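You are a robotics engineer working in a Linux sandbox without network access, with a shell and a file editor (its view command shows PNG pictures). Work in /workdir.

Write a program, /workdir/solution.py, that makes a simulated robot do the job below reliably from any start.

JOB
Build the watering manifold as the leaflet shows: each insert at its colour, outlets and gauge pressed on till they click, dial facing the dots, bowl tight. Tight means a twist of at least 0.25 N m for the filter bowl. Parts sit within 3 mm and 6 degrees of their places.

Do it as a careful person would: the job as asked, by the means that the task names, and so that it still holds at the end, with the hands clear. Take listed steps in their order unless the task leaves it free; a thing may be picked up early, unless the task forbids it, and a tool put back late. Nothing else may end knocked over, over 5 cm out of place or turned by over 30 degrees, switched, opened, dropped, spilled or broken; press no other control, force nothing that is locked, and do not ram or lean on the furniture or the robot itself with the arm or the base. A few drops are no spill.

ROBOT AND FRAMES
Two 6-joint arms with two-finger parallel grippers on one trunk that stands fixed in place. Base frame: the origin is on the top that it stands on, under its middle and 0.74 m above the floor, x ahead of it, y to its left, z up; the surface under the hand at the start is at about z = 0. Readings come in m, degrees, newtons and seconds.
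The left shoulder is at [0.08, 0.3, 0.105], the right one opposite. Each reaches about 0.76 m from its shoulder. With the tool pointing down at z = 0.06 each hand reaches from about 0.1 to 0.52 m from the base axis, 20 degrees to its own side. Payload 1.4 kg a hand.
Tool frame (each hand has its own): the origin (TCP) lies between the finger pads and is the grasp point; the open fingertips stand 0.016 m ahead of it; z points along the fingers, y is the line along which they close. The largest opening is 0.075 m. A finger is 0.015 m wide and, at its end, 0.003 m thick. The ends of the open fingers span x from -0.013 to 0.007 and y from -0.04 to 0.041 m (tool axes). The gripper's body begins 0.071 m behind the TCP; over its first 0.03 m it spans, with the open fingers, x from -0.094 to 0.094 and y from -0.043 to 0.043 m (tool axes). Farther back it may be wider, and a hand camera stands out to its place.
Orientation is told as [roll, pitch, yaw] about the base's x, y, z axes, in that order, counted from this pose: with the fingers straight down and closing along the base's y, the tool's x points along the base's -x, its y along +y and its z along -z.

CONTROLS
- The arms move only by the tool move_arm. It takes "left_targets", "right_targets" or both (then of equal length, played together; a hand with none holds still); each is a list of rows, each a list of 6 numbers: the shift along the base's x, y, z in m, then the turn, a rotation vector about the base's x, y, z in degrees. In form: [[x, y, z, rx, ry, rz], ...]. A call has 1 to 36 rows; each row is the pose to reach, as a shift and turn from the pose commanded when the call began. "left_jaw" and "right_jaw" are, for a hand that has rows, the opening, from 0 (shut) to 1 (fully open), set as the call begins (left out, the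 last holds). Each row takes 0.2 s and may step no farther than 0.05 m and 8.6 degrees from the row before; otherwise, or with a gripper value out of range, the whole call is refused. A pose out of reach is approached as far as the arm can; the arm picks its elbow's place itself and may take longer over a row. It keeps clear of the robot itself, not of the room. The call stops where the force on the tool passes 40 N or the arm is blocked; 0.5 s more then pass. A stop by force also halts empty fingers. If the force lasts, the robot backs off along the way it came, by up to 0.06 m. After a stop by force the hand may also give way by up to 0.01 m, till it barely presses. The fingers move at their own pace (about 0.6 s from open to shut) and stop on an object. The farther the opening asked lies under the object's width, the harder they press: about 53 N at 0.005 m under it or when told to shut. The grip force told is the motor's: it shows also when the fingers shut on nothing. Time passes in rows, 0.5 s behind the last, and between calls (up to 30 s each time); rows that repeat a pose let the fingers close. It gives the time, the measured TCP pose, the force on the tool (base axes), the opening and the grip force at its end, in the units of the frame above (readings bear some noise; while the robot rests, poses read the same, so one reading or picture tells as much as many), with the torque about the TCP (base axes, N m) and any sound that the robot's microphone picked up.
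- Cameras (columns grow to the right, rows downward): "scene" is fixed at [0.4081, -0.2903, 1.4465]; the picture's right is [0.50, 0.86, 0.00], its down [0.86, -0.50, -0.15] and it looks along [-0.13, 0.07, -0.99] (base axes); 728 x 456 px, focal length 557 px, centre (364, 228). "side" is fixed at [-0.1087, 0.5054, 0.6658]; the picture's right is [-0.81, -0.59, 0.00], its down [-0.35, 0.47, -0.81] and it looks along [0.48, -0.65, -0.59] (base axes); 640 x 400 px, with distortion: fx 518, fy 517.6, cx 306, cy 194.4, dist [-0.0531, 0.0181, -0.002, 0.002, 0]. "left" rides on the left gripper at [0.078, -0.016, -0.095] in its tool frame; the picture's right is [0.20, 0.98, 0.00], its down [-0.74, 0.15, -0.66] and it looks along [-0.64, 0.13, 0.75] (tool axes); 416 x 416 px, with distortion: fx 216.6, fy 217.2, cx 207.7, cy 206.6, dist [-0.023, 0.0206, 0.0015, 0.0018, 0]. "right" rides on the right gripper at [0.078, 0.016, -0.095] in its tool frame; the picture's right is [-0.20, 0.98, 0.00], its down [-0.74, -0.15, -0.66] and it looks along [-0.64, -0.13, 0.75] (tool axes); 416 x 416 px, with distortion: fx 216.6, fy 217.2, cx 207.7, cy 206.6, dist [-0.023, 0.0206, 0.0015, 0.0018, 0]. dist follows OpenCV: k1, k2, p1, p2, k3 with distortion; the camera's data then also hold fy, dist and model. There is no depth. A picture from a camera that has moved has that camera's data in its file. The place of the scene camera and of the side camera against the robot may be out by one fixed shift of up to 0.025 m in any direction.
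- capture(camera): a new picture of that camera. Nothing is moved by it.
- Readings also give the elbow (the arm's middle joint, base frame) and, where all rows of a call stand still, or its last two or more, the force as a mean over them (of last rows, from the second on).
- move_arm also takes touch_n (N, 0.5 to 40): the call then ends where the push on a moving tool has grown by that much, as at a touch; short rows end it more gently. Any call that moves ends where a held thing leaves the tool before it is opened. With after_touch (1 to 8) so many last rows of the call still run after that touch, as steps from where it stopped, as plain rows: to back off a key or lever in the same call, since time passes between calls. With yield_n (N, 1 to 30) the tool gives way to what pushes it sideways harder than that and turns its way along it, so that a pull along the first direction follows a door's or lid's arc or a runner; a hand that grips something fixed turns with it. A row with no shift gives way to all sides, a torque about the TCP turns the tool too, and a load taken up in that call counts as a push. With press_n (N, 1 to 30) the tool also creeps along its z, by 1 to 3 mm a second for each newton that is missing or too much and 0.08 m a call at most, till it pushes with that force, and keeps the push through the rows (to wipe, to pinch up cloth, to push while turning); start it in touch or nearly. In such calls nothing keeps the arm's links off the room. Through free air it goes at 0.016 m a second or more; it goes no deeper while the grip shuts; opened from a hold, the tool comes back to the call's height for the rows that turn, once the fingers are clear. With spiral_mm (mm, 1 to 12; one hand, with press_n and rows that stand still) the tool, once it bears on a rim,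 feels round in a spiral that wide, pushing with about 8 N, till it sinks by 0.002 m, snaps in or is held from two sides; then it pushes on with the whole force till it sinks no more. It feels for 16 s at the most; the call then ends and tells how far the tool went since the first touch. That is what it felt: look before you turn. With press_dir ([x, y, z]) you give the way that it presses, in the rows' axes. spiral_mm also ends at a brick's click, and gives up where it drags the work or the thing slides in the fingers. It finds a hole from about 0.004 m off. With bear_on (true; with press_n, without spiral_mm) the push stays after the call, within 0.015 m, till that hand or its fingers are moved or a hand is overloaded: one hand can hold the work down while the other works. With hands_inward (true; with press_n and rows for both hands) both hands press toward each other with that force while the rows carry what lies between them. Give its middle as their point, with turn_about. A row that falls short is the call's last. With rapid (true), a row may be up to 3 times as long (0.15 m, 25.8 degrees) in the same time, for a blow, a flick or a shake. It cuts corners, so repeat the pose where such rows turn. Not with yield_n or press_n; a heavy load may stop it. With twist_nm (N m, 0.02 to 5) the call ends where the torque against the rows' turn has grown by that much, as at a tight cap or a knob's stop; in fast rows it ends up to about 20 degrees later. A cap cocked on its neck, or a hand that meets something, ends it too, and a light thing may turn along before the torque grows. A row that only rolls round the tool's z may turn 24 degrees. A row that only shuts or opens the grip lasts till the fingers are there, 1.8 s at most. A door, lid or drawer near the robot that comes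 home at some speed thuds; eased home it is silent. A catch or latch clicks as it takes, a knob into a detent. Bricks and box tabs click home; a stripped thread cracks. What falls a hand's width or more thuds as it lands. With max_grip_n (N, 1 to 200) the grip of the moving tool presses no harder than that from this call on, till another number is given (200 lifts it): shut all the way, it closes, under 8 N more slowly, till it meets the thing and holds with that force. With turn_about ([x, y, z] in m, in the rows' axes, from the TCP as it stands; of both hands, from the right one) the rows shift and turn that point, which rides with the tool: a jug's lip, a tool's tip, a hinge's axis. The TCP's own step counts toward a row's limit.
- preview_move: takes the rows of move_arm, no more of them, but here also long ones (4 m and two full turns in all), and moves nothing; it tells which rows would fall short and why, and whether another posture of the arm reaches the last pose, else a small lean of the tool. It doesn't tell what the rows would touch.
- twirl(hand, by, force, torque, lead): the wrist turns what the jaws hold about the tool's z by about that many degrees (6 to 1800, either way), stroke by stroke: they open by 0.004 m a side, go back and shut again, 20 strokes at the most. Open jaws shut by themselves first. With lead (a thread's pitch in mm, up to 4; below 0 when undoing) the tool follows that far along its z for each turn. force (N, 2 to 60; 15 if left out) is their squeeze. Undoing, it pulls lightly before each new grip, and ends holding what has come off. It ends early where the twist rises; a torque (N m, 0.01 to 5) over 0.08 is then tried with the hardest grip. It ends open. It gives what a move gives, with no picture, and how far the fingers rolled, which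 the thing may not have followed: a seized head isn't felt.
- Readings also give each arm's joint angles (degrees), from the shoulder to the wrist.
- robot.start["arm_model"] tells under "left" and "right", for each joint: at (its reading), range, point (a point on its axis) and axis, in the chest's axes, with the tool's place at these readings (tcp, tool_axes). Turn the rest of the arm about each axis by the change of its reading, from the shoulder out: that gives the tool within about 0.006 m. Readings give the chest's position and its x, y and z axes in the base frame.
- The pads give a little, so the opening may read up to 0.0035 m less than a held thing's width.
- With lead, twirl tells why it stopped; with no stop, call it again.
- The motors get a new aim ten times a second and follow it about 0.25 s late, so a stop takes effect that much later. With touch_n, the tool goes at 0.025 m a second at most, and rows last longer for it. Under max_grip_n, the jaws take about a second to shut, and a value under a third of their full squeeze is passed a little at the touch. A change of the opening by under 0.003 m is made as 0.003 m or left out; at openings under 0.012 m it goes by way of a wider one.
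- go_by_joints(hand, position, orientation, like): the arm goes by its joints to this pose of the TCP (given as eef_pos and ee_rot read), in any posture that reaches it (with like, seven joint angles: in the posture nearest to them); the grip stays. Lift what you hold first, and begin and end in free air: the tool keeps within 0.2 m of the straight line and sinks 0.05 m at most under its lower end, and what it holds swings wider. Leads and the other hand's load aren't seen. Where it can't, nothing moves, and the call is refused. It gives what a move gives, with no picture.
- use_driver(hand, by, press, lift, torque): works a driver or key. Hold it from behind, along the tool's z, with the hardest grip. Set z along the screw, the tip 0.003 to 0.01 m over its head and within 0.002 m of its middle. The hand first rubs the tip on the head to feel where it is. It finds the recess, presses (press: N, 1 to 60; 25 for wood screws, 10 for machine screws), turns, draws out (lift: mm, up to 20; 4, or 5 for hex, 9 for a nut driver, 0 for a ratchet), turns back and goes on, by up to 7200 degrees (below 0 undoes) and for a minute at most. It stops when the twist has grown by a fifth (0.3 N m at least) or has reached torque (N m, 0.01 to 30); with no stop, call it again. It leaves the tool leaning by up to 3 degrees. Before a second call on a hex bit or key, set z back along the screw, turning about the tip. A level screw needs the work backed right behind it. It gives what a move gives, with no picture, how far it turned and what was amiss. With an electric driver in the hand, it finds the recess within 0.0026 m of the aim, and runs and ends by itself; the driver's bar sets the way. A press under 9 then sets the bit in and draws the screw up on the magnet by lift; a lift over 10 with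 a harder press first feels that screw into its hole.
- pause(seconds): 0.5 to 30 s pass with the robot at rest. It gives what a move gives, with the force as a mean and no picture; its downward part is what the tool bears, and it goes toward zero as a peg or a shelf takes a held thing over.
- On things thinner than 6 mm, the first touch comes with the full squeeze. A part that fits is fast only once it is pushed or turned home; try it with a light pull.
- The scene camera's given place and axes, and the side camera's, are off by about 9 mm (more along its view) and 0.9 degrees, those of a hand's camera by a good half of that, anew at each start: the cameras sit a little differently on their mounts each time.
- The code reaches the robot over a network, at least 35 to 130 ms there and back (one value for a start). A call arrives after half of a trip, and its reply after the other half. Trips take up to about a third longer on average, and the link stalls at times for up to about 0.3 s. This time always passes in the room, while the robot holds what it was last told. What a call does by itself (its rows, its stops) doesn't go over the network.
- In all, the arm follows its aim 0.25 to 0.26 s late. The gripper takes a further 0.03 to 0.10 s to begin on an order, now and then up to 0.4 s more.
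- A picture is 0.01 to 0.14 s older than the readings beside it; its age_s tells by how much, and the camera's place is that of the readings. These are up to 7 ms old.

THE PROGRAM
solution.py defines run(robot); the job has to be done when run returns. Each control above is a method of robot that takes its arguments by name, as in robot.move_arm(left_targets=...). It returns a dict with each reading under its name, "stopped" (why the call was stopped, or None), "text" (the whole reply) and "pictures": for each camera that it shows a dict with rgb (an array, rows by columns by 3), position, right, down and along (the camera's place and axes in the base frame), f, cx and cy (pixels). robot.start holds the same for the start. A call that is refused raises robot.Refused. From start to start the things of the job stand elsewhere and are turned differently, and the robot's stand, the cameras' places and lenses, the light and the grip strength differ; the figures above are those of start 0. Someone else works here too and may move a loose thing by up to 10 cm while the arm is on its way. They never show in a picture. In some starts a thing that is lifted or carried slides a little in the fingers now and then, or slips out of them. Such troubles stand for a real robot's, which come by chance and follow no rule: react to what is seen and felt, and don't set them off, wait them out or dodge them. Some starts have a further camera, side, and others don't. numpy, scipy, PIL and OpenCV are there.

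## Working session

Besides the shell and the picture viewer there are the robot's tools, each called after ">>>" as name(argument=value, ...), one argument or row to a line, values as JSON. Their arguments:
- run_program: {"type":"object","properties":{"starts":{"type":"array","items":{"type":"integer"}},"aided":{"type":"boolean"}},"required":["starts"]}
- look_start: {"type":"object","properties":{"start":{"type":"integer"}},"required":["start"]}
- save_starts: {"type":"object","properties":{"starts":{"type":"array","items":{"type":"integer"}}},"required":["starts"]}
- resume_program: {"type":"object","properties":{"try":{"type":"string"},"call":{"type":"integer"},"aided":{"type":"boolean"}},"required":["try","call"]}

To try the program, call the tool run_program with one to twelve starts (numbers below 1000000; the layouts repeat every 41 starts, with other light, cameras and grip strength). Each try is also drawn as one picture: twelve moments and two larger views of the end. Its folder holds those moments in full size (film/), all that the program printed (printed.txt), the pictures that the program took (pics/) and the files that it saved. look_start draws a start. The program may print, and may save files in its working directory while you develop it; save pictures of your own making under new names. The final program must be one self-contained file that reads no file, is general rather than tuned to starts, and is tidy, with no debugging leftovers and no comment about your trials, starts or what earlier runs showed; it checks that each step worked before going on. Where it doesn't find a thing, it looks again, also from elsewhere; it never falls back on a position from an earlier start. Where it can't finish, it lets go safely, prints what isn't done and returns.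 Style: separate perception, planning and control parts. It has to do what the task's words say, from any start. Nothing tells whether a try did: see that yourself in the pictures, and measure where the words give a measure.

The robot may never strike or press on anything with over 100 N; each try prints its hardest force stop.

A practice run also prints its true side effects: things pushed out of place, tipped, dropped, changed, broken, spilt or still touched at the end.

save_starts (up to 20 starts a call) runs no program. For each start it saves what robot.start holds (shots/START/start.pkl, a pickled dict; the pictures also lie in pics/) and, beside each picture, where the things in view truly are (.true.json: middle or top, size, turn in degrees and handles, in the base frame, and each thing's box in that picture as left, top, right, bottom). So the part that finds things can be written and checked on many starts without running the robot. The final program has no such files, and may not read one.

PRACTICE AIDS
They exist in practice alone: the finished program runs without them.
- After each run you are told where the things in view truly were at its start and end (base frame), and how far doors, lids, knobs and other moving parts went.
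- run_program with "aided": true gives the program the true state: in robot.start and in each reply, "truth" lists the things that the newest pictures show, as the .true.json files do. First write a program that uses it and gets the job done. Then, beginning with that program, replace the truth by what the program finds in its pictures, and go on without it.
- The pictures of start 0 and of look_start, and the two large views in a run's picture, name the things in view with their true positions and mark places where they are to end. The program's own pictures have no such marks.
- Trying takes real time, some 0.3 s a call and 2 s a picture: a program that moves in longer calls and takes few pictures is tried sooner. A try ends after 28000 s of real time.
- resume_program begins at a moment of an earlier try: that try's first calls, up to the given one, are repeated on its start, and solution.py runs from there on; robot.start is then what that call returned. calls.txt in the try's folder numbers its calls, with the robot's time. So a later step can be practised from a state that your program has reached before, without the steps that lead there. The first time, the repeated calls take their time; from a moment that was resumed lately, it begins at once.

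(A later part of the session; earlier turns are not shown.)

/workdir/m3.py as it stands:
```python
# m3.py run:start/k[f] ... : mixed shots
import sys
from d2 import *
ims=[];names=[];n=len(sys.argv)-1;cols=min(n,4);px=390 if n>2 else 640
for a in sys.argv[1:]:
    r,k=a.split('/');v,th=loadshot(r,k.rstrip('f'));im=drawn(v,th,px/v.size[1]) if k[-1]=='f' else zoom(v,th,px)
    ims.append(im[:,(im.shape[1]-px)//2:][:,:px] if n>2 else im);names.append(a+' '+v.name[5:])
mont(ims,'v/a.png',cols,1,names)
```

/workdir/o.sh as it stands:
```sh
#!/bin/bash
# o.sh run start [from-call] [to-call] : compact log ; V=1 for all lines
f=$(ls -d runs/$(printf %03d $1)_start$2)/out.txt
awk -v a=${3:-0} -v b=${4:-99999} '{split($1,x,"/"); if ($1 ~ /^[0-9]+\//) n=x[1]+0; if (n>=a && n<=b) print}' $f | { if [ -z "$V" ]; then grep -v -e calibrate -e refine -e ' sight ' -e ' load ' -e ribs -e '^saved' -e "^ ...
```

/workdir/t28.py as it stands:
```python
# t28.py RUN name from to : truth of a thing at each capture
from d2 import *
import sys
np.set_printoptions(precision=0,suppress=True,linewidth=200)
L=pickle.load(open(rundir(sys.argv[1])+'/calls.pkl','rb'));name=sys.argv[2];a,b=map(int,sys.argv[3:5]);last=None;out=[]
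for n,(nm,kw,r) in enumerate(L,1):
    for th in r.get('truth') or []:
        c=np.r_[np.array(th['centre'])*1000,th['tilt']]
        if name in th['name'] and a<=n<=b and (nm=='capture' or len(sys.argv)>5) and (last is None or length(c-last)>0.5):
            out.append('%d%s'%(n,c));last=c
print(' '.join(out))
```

```bash
cd /workdir; V=1 ./o.sh 33 202 795 1004 | grep -v -e agreement -e '^gauge:' | cut -c1-170
```

```text
798/1157s pregrasp [0.8 1.7 -2 -0.4 -0.6 0.6] 102 0.729
802/1161s reached [0 0.] [0.1 0.7 -0.2 0.2 -0.1 0.] [0.8 0.9 -1.5]
803/1162s gripped 42.6
807/1166s load [0.2 -0.8 2.7 -0.4 4 0.2] 142 0.834 42.6
807/1166s deliver 11.9 ((r -62 0) (r -24 0))
812/1178s load [1.7 -0.1 0.1 0.7 -2.5 0.2] 43.9 0.822 42.6
812/1178s sight (38 0.603 [0.5 0.1 -0.4 -0.2 0 -0.5])
815/1180s load [2.2 -0.1 -0.1 0.9 -1 0.4] 47.6 0.773 42.6
815/1180s sight (35 0.686 [-0.6 -0.4 -0.2 0.5 0.4 -0.])
821/1185s load [2 -0.1 -0.1 0.9 -1.7 0.2] 41.9 0.754 42.6
821/1185s sight (33 0.66 [0.1 0.6 0.1 0 0 0.2])
822/1186s aligned [-0.4 0 -0.1 0.1 0 -0.2]
824/1188s feel 1.5 [-1.6 0.3 12.3] [-0.4 -1.7 2.2]
828/1193s lowered [-1.5 -0.8 2.] [-0.4 -4.4 7.4]
831/1195s load [-0.2 -0.4 1 0.5 -15.4 -0.6] 41 0.59 42.6
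831/1195s sight (35 0.66 [-0.8 1.4 -0.2 -0.2 -0.4 0.2])
831/1195s fastened [-9.8 2 4.8]
831/1195s SETBACK it doesn't go in 
832/1196s deliver 9.75 ((r -42 0) (r -24 0))
835/1200s load [0.1 -0.6 0.5 1.2 1 -1.2] 45.6 0.555 42.6
835/1200s sight (53 0.981 [0.1 -0.3 -0.6 -0.2 -0.1 -0.])
838/1202s load [0.3 -0.6 0.1 1.9 0.2 -1.2] 42.3 0.636 42.6
838/1202s sight (40 0.93 [-0.5 -0.1 -0.1 0 0.1 0.])
841/1204s load [0.2 -0.5 0.4 1.1 1.1 -1.1] 36.1 0.56 42.6
841/1204s sight (40 0.976 [0.3 0.9 0 0 -0.3 -0.])
844/1207s aligned [0 -0.2 0 -0.4 0.1 0.3]
846/1209s feel 1.5 [-6.3 -0.7 13.] [0.6 -1.3 5.3]
848/1212s feel 2.5 [-7.7 -0.5 12.5] [1.2 -0.6 4.5]
850/1216s feel 3.5 [-10.9 -1.1 8.6] [-0.1 -1.2 3.9]
852/1219s lowered [-11.8 -1.5 8.6] [2.1 -0.9 4.6]
855/1221s load [0 -0.2 0 -0.1 -0.3 0.3] 37.6 0.692 42.6
855/1221s sight None
855/1221s fastened [-12.6 -3.2 9.6]
855/1221s SETBACK it doesn't go in 
856/1222s deliver 9.7 ((r -42 0) (r -24 0))
860/1227s load [0.1 -0.2 0.3 0.6 0.2 0.3] 36.3 0.501 42.6
860/1227s sight (49 0.98 [0.5 -0.2 -0.6 -0.2 -0.1 -0.1])
864/1230s load [-0.8 -0.4 0.6 2.2 -2.4 2.8] 48.1 0.615 42.6
864/1230s sight (43 1 [-0.7 0 0.1 0 0 0.1])
867/1232s load [0 -0.3 0.2 0.3 0.4 -0.5] 38.3 0.514 42.6
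867/1232s sight (39 0.975 [0 0.8 0.5 0 -0.2 -0.])
871/1236s aligned [-0.1 -0.5 -0.3 -0.4 0.3 0.9]
873/1238s feel 1.5 [1.1 1.1 13.2] [2.2 -3.1 6.]
875/1241s feel 2.5 [0.5 0.9 12.8] [1.1 -2.6 8.1]
877/1245s feel 3.5 [-1.3 0.3 12.3] [-0.9 -1.5 4.3]
879/1248s lowered [-4 -0.3 11.4] [1.1 -2.2 8.1]
882/1250s load [0.2 -0.5 1.6 2.8 2.7 3.5] 33.6 0.592 42.6
882/1250s sight (32 0.941 [0.1 0 -0.6 0 0 -0.2])
882/1250s fastened [-3.4 -1 11.4]
882/1250s SETBACK it doesn't go in 
883/1252s SETBACK there is no place for it 
884/1256s SETBACK there is no place for it 
885/1262s SETBACK there is no place for it 
886/1267s SETBACK there is no place for it 
887/1272s SETBACK there is no place for it 
888/1277s SETBACK there is no place for it 
889/1283s SETBACK there is no place for it 
890/1288s SETBACK there is no place for it 
895/1307s load [3.2 -0.5 -0.7 3.5 19.3 -3.5] 80.8 0.818 42.6
902/1314s set down [-1.9 -0.2 -1.1 -0.2 0.9 0.5] [-0.7 -0.5 -0.9]
904/1317s ===== gauge
904/1317s fetch [110 -520 33.5] 3.5 2.54 ((r 0 0)) [-1 0 55.] 33
908/1324s pregrasp [0 0 0 0 0 0.] 0 0
908/1324s SETBACK it isn't where it was seen 
913/1331s dial 0.835 0.00084683695
913/1331s refine gauge [46.5 -581.7 10.2] lean 90 90 False 98.1 0.714
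913/1331s dial 0.568 0.0010598021
913/1331s refine gauge [43.9 -581.6 17.3] lean 67 67 False 18.2 0.161
913/1331s fetch [45.8 -582.7 9.8] 90 16.9 ((r 90 90) (r -58 0) (r -24 0)) [-46 0 10.] 57
917/1341s pregrasp [-0.1 -0.7 0.2 -1.1 -0.2 3.] 96.3 0.73
921/1344s reached [0 0.] [-0.1 0.7 -1 0.1 0.1 -0.] [-0.2 -0.7 1.]
922/1346s gripped 42.7
926/1350s load [0 -0.1 0.3 0.1 -0.8 -0.2] 111 0.789 42.7
926/1350s deliver 16.6 ((r 91 90) (r -58 0) (r -24 0))
929/1358s load [0.4 0.1 -0.1 0.2 0 0.2] 108 0.761 42.7
935/1363s set down [0.6 -0.3 0.1 -0.3 -0.1 -0.] [0 -0.8 0.8]
937/1366s fetch [110 -520 9.8] 90 12.4 ((r -58 0) (r -24 0)) [39.2 0 36.3] 57
941/1377s pregrasp [2.3 0.6 -2.1 -0.4 -0.7 0.9] 114 0.82
946/1382s reached [0 0.] [0.2 0.6 0 0.1 0 -0.3] [0.9 1.4 -0.6]
947/1383s gripped 42.6
950/1386s load [-0.5 -0.8 1.9 -0.5 4 0.4] 148 0.859 42.6
950/1386s deliver 12 ((r -62 0) (r -24 0))
955/1398s load [0.9 -0.1 -0.5 0.7 -2.5 0.1] 37.7 0.718 42.6
955/1398s sight (41 0.594 [0.6 0.6 -0.8 -0.1 0.1 -0.6])
958/1400s load [1.4 -0.2 -0.8 0.8 -0.9 0.2] 43.6 0.718 42.6
958/1400s sight (33 0.66 [-0.3 -0.2 0.1 0.3 0.3 0.])
964/1404s load [0.5 0.2 0.1 1.1 -1.5 -0.3] 37.3 0.716 42.6
964/1404s sight (35 0.673 [0.1 0.7 -0.3 0 0 0.])
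965/1405s aligned [0.2 0.5 0 -0.1 -0.4 -0.5]
967/1407s feel 1.5 [-1.8 -0.5 12.4] [-0.3 -3.1 5.3]
969/1411s feel 2.5 [-2.3 -0.9 11.8] [-0.8 -1.5 4.4]
972/1415s lowered [-2.4 -0.3 3.] [-0.1 -2.5 6.7]
975/1417s load [1 -0.2 -1 1.2 -1.2 -0.8] 24.3 0.538 42.6
975/1417s sight (34 0.642 [-0.2 0.7 0.1 0 0 0.1])
975/1417s fastened [-0.3 0.2 3.5]
977/1420s fetch [288.8 -171.6 78.3] 0 3.35 ((r -24 0)) [17.3 0 51.1] 33
982/1428s pregrasp [0.7 0.4 0.5 -0.5 0.1 -1.8] 91 0.659
984/1430s reached [0 0.] [-0.3 0.3 -0.3 0.1 0 0.1] [0.1 0.9 1.1]
985/1432s gripped 19.4
987/1432s load [-1.3 0.2 -1.1 1.6 0.8 -0.3] 72 0.615 19.4
987/1432s sight (176 0.8 [0.2 -0.2 -1 0.1 -0.3 0.1])
987/1432s turn in 103 [0.2 0.9 3.9] [-0.2 -0.3 2.7]
990/1438s load [-0.7 -0.3 -0.2 0 0.8 -0.7] 53 0.449 19.2
990/1438s sight (58 0.983 [-0.6 0.4 0.8 -0.1 0.1 -0.1])
990/1438s turn in -1 [-0.9 0 2.1] [-2.9 0 0.]
992/1440s push 5 [0.1 -0.4 1.5] 0.675 [0.3 0.5 6.7]
993/1442s push 10 [0.3 -0.8 0.8] 0.761 [-1.3 -0.8 11.2]
 # 994 move_arm {'heard': 'snap'}
994/1443s push 16 [0.7 -1.4 -1.] 1.01 [0.6 -1.7 17.9]
1002/1453s sight (159 0.909 [1.3 -0.1 -1.8 0 -0.1 0.1])
1002/1453s dial 0.753 0.0318046
1002/1453s verify gauge [0.1 -0.4 1.5 -0.5 0.4 -0.7] 82 0.626 ((gauge [292 -170 79.] 0 -91))
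saved gauge 1002
The manifold is built.
END 1004 1457.6 221.155488329
```

```bash
cd /workdir; cat t23.py | head -40; for r in 31 32 33; do ./py t23.py $r gauge | cut -c1-200; done; ls runs/033_start202/*.jpg | xargs -n1 basename | sed -n '119,142p' | tr '\n' ' '
```

```text
import re,glob,sys
run=sys.argv[1];want=sys.argv[2]
for f in sorted(glob.glob('runs/%03d_*/out.txt'%int(run))):
    seat=None;row=None
    for l in open(f,errors='ignore'):
        l=re.sub(' +',' ',l.strip()).replace('[ ','[')
        w=l.split(' ')
        if len(w)<2: continue
        if w[1]=='=====': seat=' '.join(w[2:])
        if seat and want in seat:
            if w[1]=='deliver': ch=l[l.index('(('):]
            if w[1]=='load': load=' '.join(w[-3:-1])
            if w[1]=='aligned': al=l[l.index('['):l.index(']')].split()[:2]
            if w[1]=='lowered':
                if row: print(row)
                row='%s %s %s al%s ld(%s) low%s'%(f.split('start')[1].split('/')[0],w[0].split('/')[0],ch,' '.join(al),load,l[l.index('['):l.index(']')+1])
            if w[1]=='fastened' and row: row+=' fast'+l[l.index('['):]
            if w[1]=='SETBACK' and row: row+=' MISS'
            if 'snap' in l and row: row+=' snap'
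    if row: print(row)
11 847 ((r -26 0)) al[-0.4 -0.1 ld(86 0.465) low[0.6 0.4 2. ] snap
12 994 ((r -63 0) (r -24 0)) al[0.2 -0.5 ld(56.3 0.645) low[-1.8 0.5 1.1] fast[3.4 -0.8 2.7] snap
15 926 ((r -62 0) (r -24 0)) al[-1.1 -0.3 ld(57.4 0.638) low[0.1 0.7 2.4] fast[0.4 0.2 2.6] snap
17 860 ((r -65 0) (r -24 0)) al[-0.9 0. ld(50.1 0.69) low[0.9 0.3 12. ] fast[0.2 0.8 11.5] MISS
17 885 ((r -60 0) (r -24 0)) al[-0. -0.2 ld(64.7 0.629) low[0.4 5.6 2.4] fast[-0.7 3.2 3.2] snap
18 855 ((r -58 0) (r -24 0)) al[-0.2 -0.5 ld(34.4 0.809) low[-3.1 -0.6 2. ] fast[-1.7 -0.4 3. ] snap
20 825 ((r 0 0)) al[-0.3 -0.1 ld(126 0.733) low[-0.4 0.2 1.1] snap
24 859 ((r 0 0) (r -24 0)) al[0. 0.4 ld(116 0.624) low[-0.8 0.4 0.8] fast[-0.2 -0.2 1.8] snap
4 860 ((r -64 0) (r -24 0)) al[-0.4 -1.2 ld(41.6 0.805) low[-1.6 0. 10.6] fast[-0.9 0.7 11.9] MISS
4 878 ((r -60 0) (r -24 0)) al[0.3 -0.4 ld(51.4 0.642) low[-0.4 2.2 12. ] fast[-0.2 1.1 11.8] MISS
4 897 ((r -61 0) (r -24 0)) al[-0.1 -0.4 ld(45.1 0.774) low[-2.3 -0.2 2. ] fast[0.9 0.1 3. ] snap
6 1128 ((r -59 0) (r -24 0)) al[-0.1 -0.5 ld(51.2 0.776) low[-0.7 -0.5 1. ] fast[-1.4 -0.1 1.6] snap
10 1005 ((r -62 0) (r -24 0)) al[0.1 0.7 ld(39.8 0.757) low[-2. 1.2 1.2] fast[-1.8 0.8 2.7] snap
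15 883 ((r -61 0) (r -24 0)) al[-0.8 -0.3 ld(69.4 0.68) low[-0.6 -0.2 2.3] fast[-2.8 1.9 3.1] snap
27 961 ((r -62 0) (r -24 0)) al[-0.5 -0.6 ld(34.4 0.563) low[-1.6 0.6 0.8] fast[-0.7 1.1 2.6] snap
28 945 ((r -63 0) (r -24 0)) al[0.4 0.3 ld(49.7 0.785) low[-1.6 0.6 0.7] fast[-2.4 0.6 1.2] snap
29 910 ((r -13 0) (r 0 0)) al[0.1 -0.1 ld(146 0.789) low[-0.9 1.1 1.3] fast[-1. 1.1 1.6] snap
33 956 ((r -57 0) (r -24 0)) al[-0.1 -1.3 ld(41.4 0.761) low[-0.5 0.8 3.4] fast[0.7 0.7 3.4] snap
34 910 ((r -63 0) (r -24 0)) al[-0.5 -0. ld(57.3 0.876) low[-1.5 0.1 0.5] fast[-1.7 0.2 1.2] snap
35 898 ((r -63 0) (r -24 0)) al[-0.6 0.7 ld(68.7 0.763) low[-1.3 1.2 2.6] fast[-1.1 1. 3.8] snap
38 879 ((r -63 0) (r -24 0)) al[0.1 -0.6 ld(39.5 0.719) low[-2.7 -0.3 1.8] fast[-1. 0.4 3.1] snap
6 883 ((r -62 0) (r -24 0)) al[-0.8 -0.2 ld(45.4 0.83) low[-1.2 -1.4 2.4] fast[-1.8 -1.4 3. ] snap
9 1026 ((r -22 0) (r 0 0)) al[0.6 1.3 ld(56 0.577) low[-1. -3.6 8.1] fast[-1.5 -3.2 9.1] MISS
9 1055 ((r -22 0) (r 0 0)) al[0.4 -1.2 ld(53 0.576) low[-1.7 8.9 3.5] fast[-3. 8.1 4.3] MISS MISS MISS MISS
9 1176 ((r -65 0) (r -24 0)) al[-1.2 0.4 ld(51.9 0.527) low[0.6 1.5 1.1] fast[1.3 1.4 2.6] snap
103 979 ((r -12 0) (r -24 0)) al[-0.5 -0.1 ld(62 0.633) low[0.7 -1.9 13.7] fast[0. 1.3 14.8] MISS
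103 1004 ((r -7 0) (r -24 0)) al[-0.1 -0.1 ld(63 0.636) low[0.3 -1.2 3.6] fast[1.2 -5. 4.7] snap
136 977 ((r -59 0)) al[-0.4 0. ld(107 0.36) low[1.1 0.4 2.1] snap
147 914 ((r 0 0) (r -24 0)) al[1.7 0.4 ld(121 0.627) low[-0.1 -0.1 1. ] fast[-0.2 -1.2 1.3] snap
158 887 ((r -61 0) (r -24 0)) al[-0.5 -0.6 ld(54.2 0.822) low[0.1 0.6 2.3] fast[1.2 0.9 3.3] snap
169 826 ((r -4 0) (r 0 0)) al[-0. 0.2 ld(54.8 0.499) low[-0.2 -0.4 3.1] fast[-1.5 -0.2 2.7] snap
180 919 ((r -61 0) (r -24 0)) al[-0.4 -0. ld(36.4 0.76) low[-2.9 1.2 1.8] fast[-2. 1. 3.3] snap
191 968 ((r -59 0) (r -24 0)) al[-0. 0.3 ld(68.5 0.745) low[0.2 0.1 3.8] fast[2.2 -0.6 3.4] snap
202 828 ((r -62 0) (r -24 0)) al[-0.4 0. ld(41.9 0.754) low[-1.5 -0.8 2. ] fast[-9.8 2. 4.8] MISS
202 852 ((r -42 0) (r -24 0)) al[0. -0.2 ld(36.1 0.56) low[-11.8 -1.5 8.6] fast[-12.6 -3.2 9.6] MISS
202 879 ((r -42 0) (r -24 0)) al[-0.1 -0.5 ld(38.3 0.514) low[-4. -0.3 11.4] fast[-3.4 -1. 11.4] MISS MISS MISS MISS MISS MISS MISS MISS MISS MISS
202 972 ((r -62 0) (r -24 0)) al[0.2 0.5 ld(37.3 0.716) low[-2.4 -0.3 3. ] fast[-0.3 0.2 3.5] snap
21 934 ((r -12 0) (r -24 0)) al[-0.2 0.2 ld(72 0.649) low[0.1 0.3 2. ] fast[-0.1 0.5 3.5] snap
213 838 ((r 0 0)) al[-0.1 -0.8 ld(56.4 0.741) low[-0.5 0.3 2.4] snap
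p119_load.jpg p120_load.jpg p121_verify.jpg p122_inspect_gauge.jpg p123_pregrasp.jpg p124_load.jpg p125_load.jpg p126_pregrasp.jpg p127_load.jpg p128_load.jpg p129_load.jpg p130_load.jpg p131_load.jpg p132_load.jpg p133_load.jpg p134_load.jpg p135_load.jpg p136_load.jpg p137_load.jpg p138_load.jpg p139_load.jpg p140_load.jpg p141_pregrasp.jpg p142_inspect_gauge.jpg 
```

```bash
cd /workdir; ./py m3.py 33:202/130 33:202/131 33:202/132 33:202/134 33:202/135 33:202/138 33:202/139 33:202/140; ./py t28.py 33:202 gauge 806 910 | cut -c1-600
```

```text
807[ 116. -520.   35.   90.] 812[ 290. -175.   96.    4.] 815[ 292. -173.   96.    2.] 821[ 292. -173.   94.    1.] 831[ 292. -169.   80.    2.] 835[ 292. -172.   98.   15.] 838[ 292. -178.   96.   15.] 841[ 293. -177.   93.   16.] 855[ 291. -162.   86.   15.] 860[ 292. -173.   96.   18.] 864[ 293. -176.   96.   18.] 867[ 293. -174.   93.   21.] 882[ 292. -170.   90.   25.] 895[ 119. -513.   57.   25.] 908[  51. -584.   10.   90.]
```

View /workdir/v/a.png

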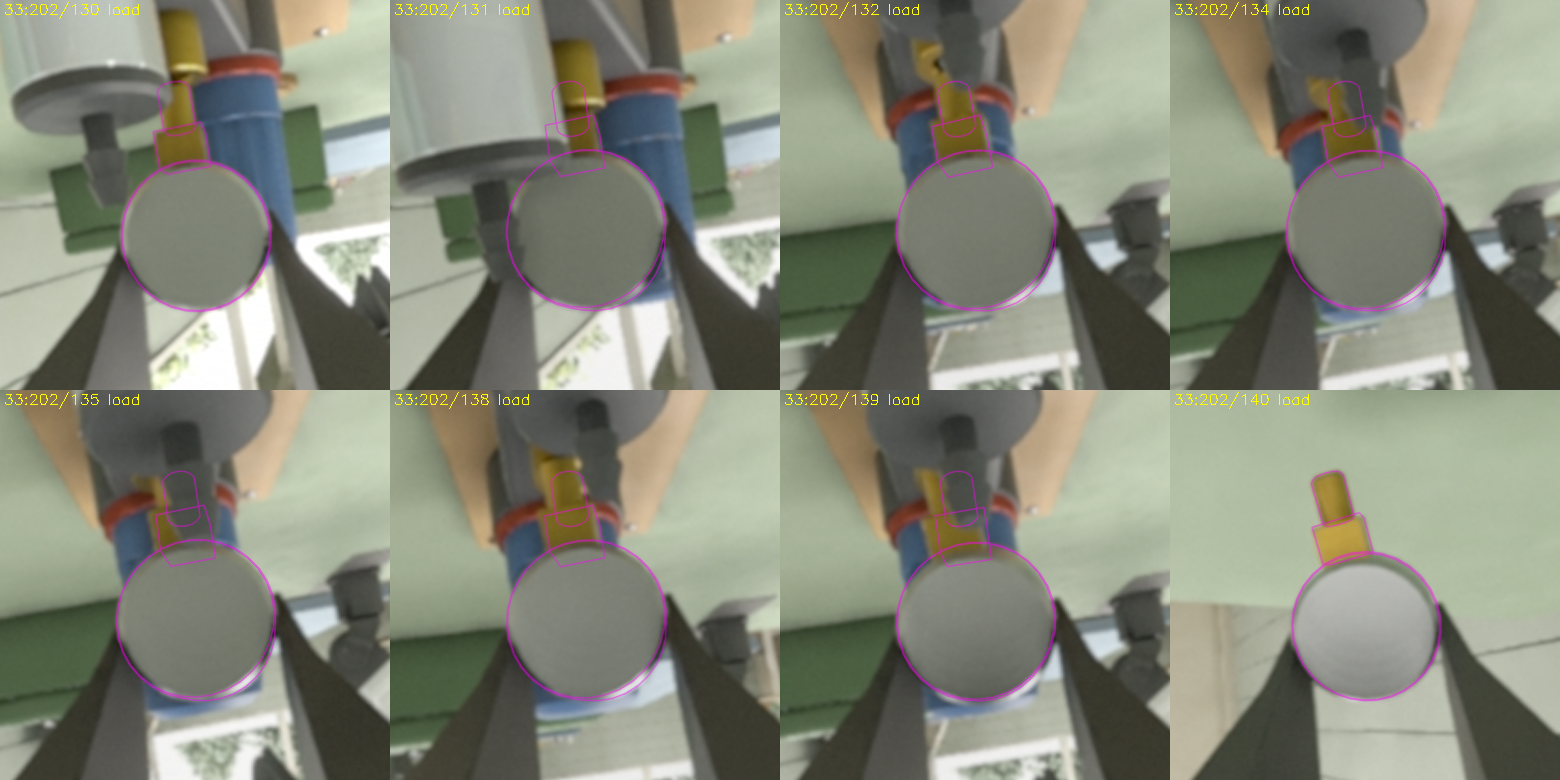

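```bash
cd /workdir; sed -n '/^def spread/,/^def board_marks/p;/^def refit/,/^class World/p' src/c_perception.py
```

```text
def spread(shifts, turns, axes=np.eye(4)):
    """Information matrix of a pose that is known within these deviations along the given axes."""
    both = np.kron(np.eye(2), axes[:3, :3])
    return both @ np.diag(1.0 / np.r_[np.broadcast_to(shifts, 3), np.broadcast_to(turns, 3)] ** 2) @ both.T


@dataclass
class Fit:
    pose: np.ndarray
    support: float
    share: float
    information: np.ndarray


def fit_pose(view, find_edges, pose, prior, pivot, reaches=(3, 2.5, 2, 2), expected=None, swell=1e-3):
    """Robust least squares on the edges that find_edges(view, pose, reach) gives.

    The prior is the information about the expected pose, at the pivot (in the thing's frame).
    All edges may seem swollen alike, by about swell pixels, so that size tells little of distance.
    The support is the number of edge points that lie on the model at the end; share is their share.
    """
    expected = pose if expected is None else expected
    known = np.pad(prior, (0, 1))
    known[6, 6] = swell ** -2
    for reach in reaches:
        about = place(pose, pivot)
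        edges = find_edges(view, pose, reach)
        local = (edges.points - view.eye) @ view.pose[:3, :3]
        scaled = edges.normals * view.focal / local[:, 2:]
        push = np.c_[scaled, -(scaled * local[:, :2]).sum(1) / local[:, 2]] @ view.pose[:3, :3].T
        rows = np.c_[push, np.cross(edges.points - about, push) * RAD, np.ones(len(push))]
        step, pull = np.zeros(7), np.r_[prior @ gap(pose, expected, pivot), 0]
        for width in (reach / 2, reach / 3, reach / 4, reach / 4):
            robust = edges.weights / (1 + ((edges.offsets - rows @ step) / width) ** 2) / EDGE_NOISE ** 2
            information = rows.T @ (rows * robust[:, None])
            step = np.linalg.solve(information + known, rows.T @ (robust * edges.offsets) + pull)
        pose = nudged(pose, step[:6], about)
    support = edges.dues @ ((np.abs(edges.offsets - rows @ step) < 0.8) & (edges.weights > 0.1))
    return Fit(pose, support, support / max(edges.dues.sum(), 1), information[:6, :6])


EDGE_NOISE = 0.8


def fit_shape(view, shape, pose, prior, **options):
    return fit_pose(view, lambda seen, now, reach: shape_edges(seen, shape, now, reach),
                    pose, prior, shape.middle, swell=0.4, **options)


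# ----- The board as the landmark for all cameras. -----

def board_marks():
def refit(view, shape, pose, prior, starts, poor=0.7, good=0.0):
    """Fits a thing that is expected at the pose. If the fit's share is poor, it tries the steps from there.

    Even then the thing stays where it was expected in all that the picture doesn't tell.
    """
    fit = fit_shape(view, shape, pose, prior, reaches=(5, 3, 2, 2))
    if fit.share < poor:
        others = [fit_shape(view, shape, nudged(pose, step, place(pose, shape.middle)), prior, reaches=(5, 3, 2))
                  for step in starts]
        other = max(others, key=lambda candidate: candidate.support)
        other = fit_shape(view, shape, other.pose, prior / 9, reaches=(2, 2, 2), expected=pose)
        fit = other if other.support > 1.2 * fit.support + 4 and other.share > good else fit
    return fit


def sight_load(view, kind, tool, hold):
    """Where a part is between the fingers, in which it may have slid or tipped."""
    steps = itertools.product((-5, 0, 5), (-4, 0, 4, 8), (-14, 0, 14))
    starts = [np.r_[tool[:3, :3] @ (x, 0, z), tool[:3, 1] * tip] for x, z, tip in steps]
    return refit(view, SHAPES[kind], tool @ hold, spread((1.2, 0.4, 1.2), (1, 2, 1), tool), starts, 0.5, 0.55)


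def sight_placed(view, part):
    """Where a part is that was last seen resting near its pose."""
    starts = [np.r_[x, y, 0, 0, 0, 0] for x in (-5, 0, 5) for y in (-5, 0, 5)]
    tipping = 3 if is_propped(part) else 0.7
    return refit(view, part.shape, part.pose, spread((3, 3, 1.2), (tipping, tipping, 4)), starts)


def bears_out(view, part, fit):
    """Whether both the edges and the colours show the part where it was fitted."""
    trace("   agreement", agreement(view, part.shape, fit.pose))  #DBG
    return fit.share > 0.3 and fit.support > 15 and agreement(view, part.shape, fit.pose)[0] > -0.3


def cross_check(view, thing):
    """Gives a thing that one of its readings which a picture from another side bears out best."""
    def merit(reading):
        fit = sight_placed(view, reading)
        apart = length(gap(reading.pose, fit.pose, reading.shape.middle)[:3])
        trace("   cross", reading.middle, lean(reading.pose).round(), reading.sunk, reading.share, fit.share, apart)  #DBG
        return reading.share + fit.share - apart / 12 - oddness(reading)

    best = max(thing.rivals, key=merit)
    thing.pose, thing.sunk = best.pose, best.sunk


def sight_seated(view, kind, home):
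    """Where a part is that was put into its seat, in which it may stand too high, or turned."""
    starts = [np.r_[0, 0, z, 0, 0, yaw] for z in (0, -4, 4, 8, 12) for yaw in range(0, 180 if kind == "gauge" else 1, 22)]
    fit = refit(view, Thing(kind, home, kind in PEGS).shape, home, spread((0.5, 0.5, 6), (2, 2, 30)), starts)
    if kind == "gauge" and abs(facing(view, fit.pose)) > 0.4:
        fit.pose = dial_as_seen(view, fit.pose)
    return fit


class World:
```

```bash
cd /workdir; sed -n '/^class Thing/,$p' src/b_models.py | head -50; grep -n "SUNK" src/*.py | head; V=1 ./o.sh 33 191 150 180 | grep -v -e agreement | cut -c1-150; V=1 ./o.sh 33 158 190 210 | grep -v -e agreement | cut -c1-150;  V=1 ./o.sh 33 202 190 206 | grep -v -e agreement | cut -c1-150
```

```text
class Thing:
    kind: str
    pose: np.ndarray
    sunk: bool = False          # its stem is in a hole
    mounted: bool = False
    grain: float = 1.0          # size of a pixel on it when it was last seen
    share: float = 0.0          # of its edges that were found then
    rivals: tuple = ()          # all readings that the picture allowed then

    @property
    def shape(self):
        """What can be seen of it."""
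        return Shape(SHAPES[self.kind].pieces[1:], SHAPES[self.kind].solids) if self.sunk else SHAPES[self.kind]

    @property
    def middle(self):
        return place(self.pose, SHAPES[self.kind].middle)

    @property
    def points(self):
        return place(self.pose, SHAPES[self.kind].points)

    @property
    def solids(self):
        return [Solid(self.pose @ solid.pose, solid.half, solid.is_round) for solid in self.shape.solids]


def lying(kind, x, y, yaw, z=0.0, flip=False):
    """A part on its side, with its middle over (x, y) and its top end toward yaw; a gauge dial up, or flipped."""
    shape = SHAPES[kind]
    rise = shape.points[:, 1].max()
    return flat(x, y, yaw, z + rise) @ turn(1, 90) @ turn(2, 90 if flip else -90) @ shift(z=-shape.middle[2])


# ----- A finger, in the tool frame; its thickness counts outward from the pad. -----

FINGER_TIP, FINGER_FRONT = 16.0, 5.0
FINGER_Z = np.array([16, 14, 10, 0, -10, -20, -30, -40, -47, -62])
FINGER_THICK = np.array([2.6, 3.0, 3.7, 5.49, 7.21, 11.22, 15.44, 19.62, 22.5, 23.0])
FINGER_BACK = np.array([-4.0, -6.4, -11.1, -21.88, -30.59, -39.42, -48.21, -57.0, -75.0, -94.0])
FULL_OPENING = 75.0


def pad_recess(z):
    return -0.54 + 0.06 * (FINGER_TIP - z)


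def finger_points(sign, opening, rows):
    """Corners of the stretch of one finger between the given rows of its profile."""
    z, back, thick = FINGER_Z[rows], FINGER_BACK[rows], FINGER_THICK[rows]
153/226s load [-0.3 -0.1 -0.3 0.3 0.2 -0.] 49 0.875 15.9
153/226s sight (178 0.922 [-0.5 -0.7 -0.3 -0.1 -0.1 0.])
154/228s aligned [0.5 0.1 0.8 0 0.2 -0.]
156/230s lowered [-1.3 -1.9 10.6] [2 -0.3 5.8]
157/231s push 5 [-1.5 -2.4 10.] 0.216 [-0.9 0.8 6.]
158/232s push 10 [-1.5 -2.6 9.5] 0.216 [1.3 0.9 11.3]
159/233s push 16 [-1.6 -3 8.9] 0.309 [0 -0.3 17.9]
160/234s push 22 [-2.1 -4.8 7.5] 0.7 [0.6 -0.4 22.5]
161/236s push 28 [-2.2 -5.8 3.7] 1.19 [2.6 -0.6 28.4]
162/237s push 34 [-2.2 -6.1 2.8] 1.29 [-1.4 0.9 33.2]
165/239s load [-0.4 -0.1 -0.2 0.4 -0.4 -0.1] 51 0.927 15.9
165/239s sight (176 0.921 [0.1 0.3 -0.3 0.2 0.2 0.])
165/239s fastened [-0.8 -2.1 10.7]
red insert: it doesn't go in
165/239s SETBACK it doesn't go in 
166/240s deliver 2.54 ((r -11 0))
169/243s load [-0.2 0 -0.3 0.2 0.4 -0.] 49 0.891 15.9
169/243s sight (176 0.917 [-0.1 0.4 0.1 0 0.3 0.])
172/245s load [-0.3 -0.1 -0.3 0.4 0 -0.] 50 0.893 15.9
172/245s sight (179 0.913 [0 0 0.6 0 -0.2 0.])
175/247s load [-0.3 -0.1 -0.3 0.3 0.1 -0.] 50 0.893 15.9
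175/247s sight (176 0.912 [0 0.4 -0.6 0.1 0.2 -0.])
175/247s aligned [0.2 -0.3 1.1 0 -0.1 0.1]
178/250s lowered [0.9 2 8.7] [0.9 -0.4 7.5]
179/252s push 5 [0.8 1.5 8.4] 0.5 [0.8 0.3 8.1]
180/253s push 10 [0.5 0.1 5.] 0.893 [-0.2 -0.4 9.]
190/281s load [-1.5 0.1 -0.6 0.2 -0.7 -0.1] 35 0.7 15.4
190/281s deliver 2.48 ((r -11 0))
194/286s load [-1.4 0 -0.8 -0.1 -0.1 -0.] 43 0.843 15.4
194/286s sight (159 0.919 [0.1 -0.4 0.3 0.2 0.1 0.1])
197/288s load [-1.3 0 -0.9 -0.1 -0.4 -0.] 42 0.824 15.4
197/288s sight (152 0.905 [-0.4 0.2 0.2 0.1 0.1 0.])
200/290s load [-1.3 0 -0.8 0.1 -0.5 -0.] 44 0.88 15.4
200/290s sight (157 0.94 [-0.1 -0.1 -0.2 0 -0.1 0.])
200/290s aligned [-0.2 0 0.3 -0.2 -0.4 -0.]
202/292s lowered [-0.3 -2.9 11.1] [0.6 1 4.8]
203/293s push 5 [-0.4 -3.4 10.8] 0.448 [1.3 0.5 7.6]
204/295s push 10 [-0.4 -3.5 10.5] 0.55 [1.3 0.2 13.6]
205/296s push 16 [-0.7 -3.7 10.1] 0.576 [0.4 0.8 18.5]
208/298s load [-1.3 -0.1 -0.9 0.1 -0.9 -0.] 44 0.863 15.4
208/298s sight (155 0.923 [0.2 -0.3 0 0 -0.2 0.])
208/298s fastened [-0.3 -3.1 11.3]
white insert: it doesn't go in
208/298s SETBACK it doesn't go in 
209/300s deliver 2.49 ((r -11 0))
191/281s load [0.3 -0.1 0.1 0.4 -0.1 -0.] 37 0.822 15.5
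191/281s sight (174 0.926 [0 -0.3 -0.2 -0.1 0.3 -0.1])
193/282s load [0.4 -0.1 0.2 0.1 -0.5 -0.] 42 0.933 15.5
193/282s sight (175 0.931 [0 0 0 0 0 -0.])
197/285s load [0.3 -0.1 0 0.4 -0.2 -0.] 39 0.867 15.5
197/285s sight (170 0.934 [0.2 0.3 0.1 0.1 -0.1 0.1])
197/285s aligned [0 0.4 -0.2 -0.2 0.4 -0.2]
199/287s lowered [-2 -1.9 10.9] [1 -0.3 5.8]
200/288s push 5 [-2 -1.9 10.5] 0.61 [0.1 0.2 7.6]
201/289s push 10 [-2 -1.7 10.1] 0.61 [-0.3 -0.6 12.7]
202/290s push 16 [-1.8 -1.6 9.9] 0.63 [0.4 0.1 18.2]
205/293s load [0.2 -0.1 0 0.5 -0.4 -0.] 40 0.889 15.5
205/293s sight (171 0.94 [0.1 0.2 0.1 -0.1 0 0.1])
205/293s fastened [-1.4 -2.2 11.4]
white insert: it doesn't go in
205/293s SETBACK it doesn't go in 
206/294s deliver 2.23 ((r 0 0))
```

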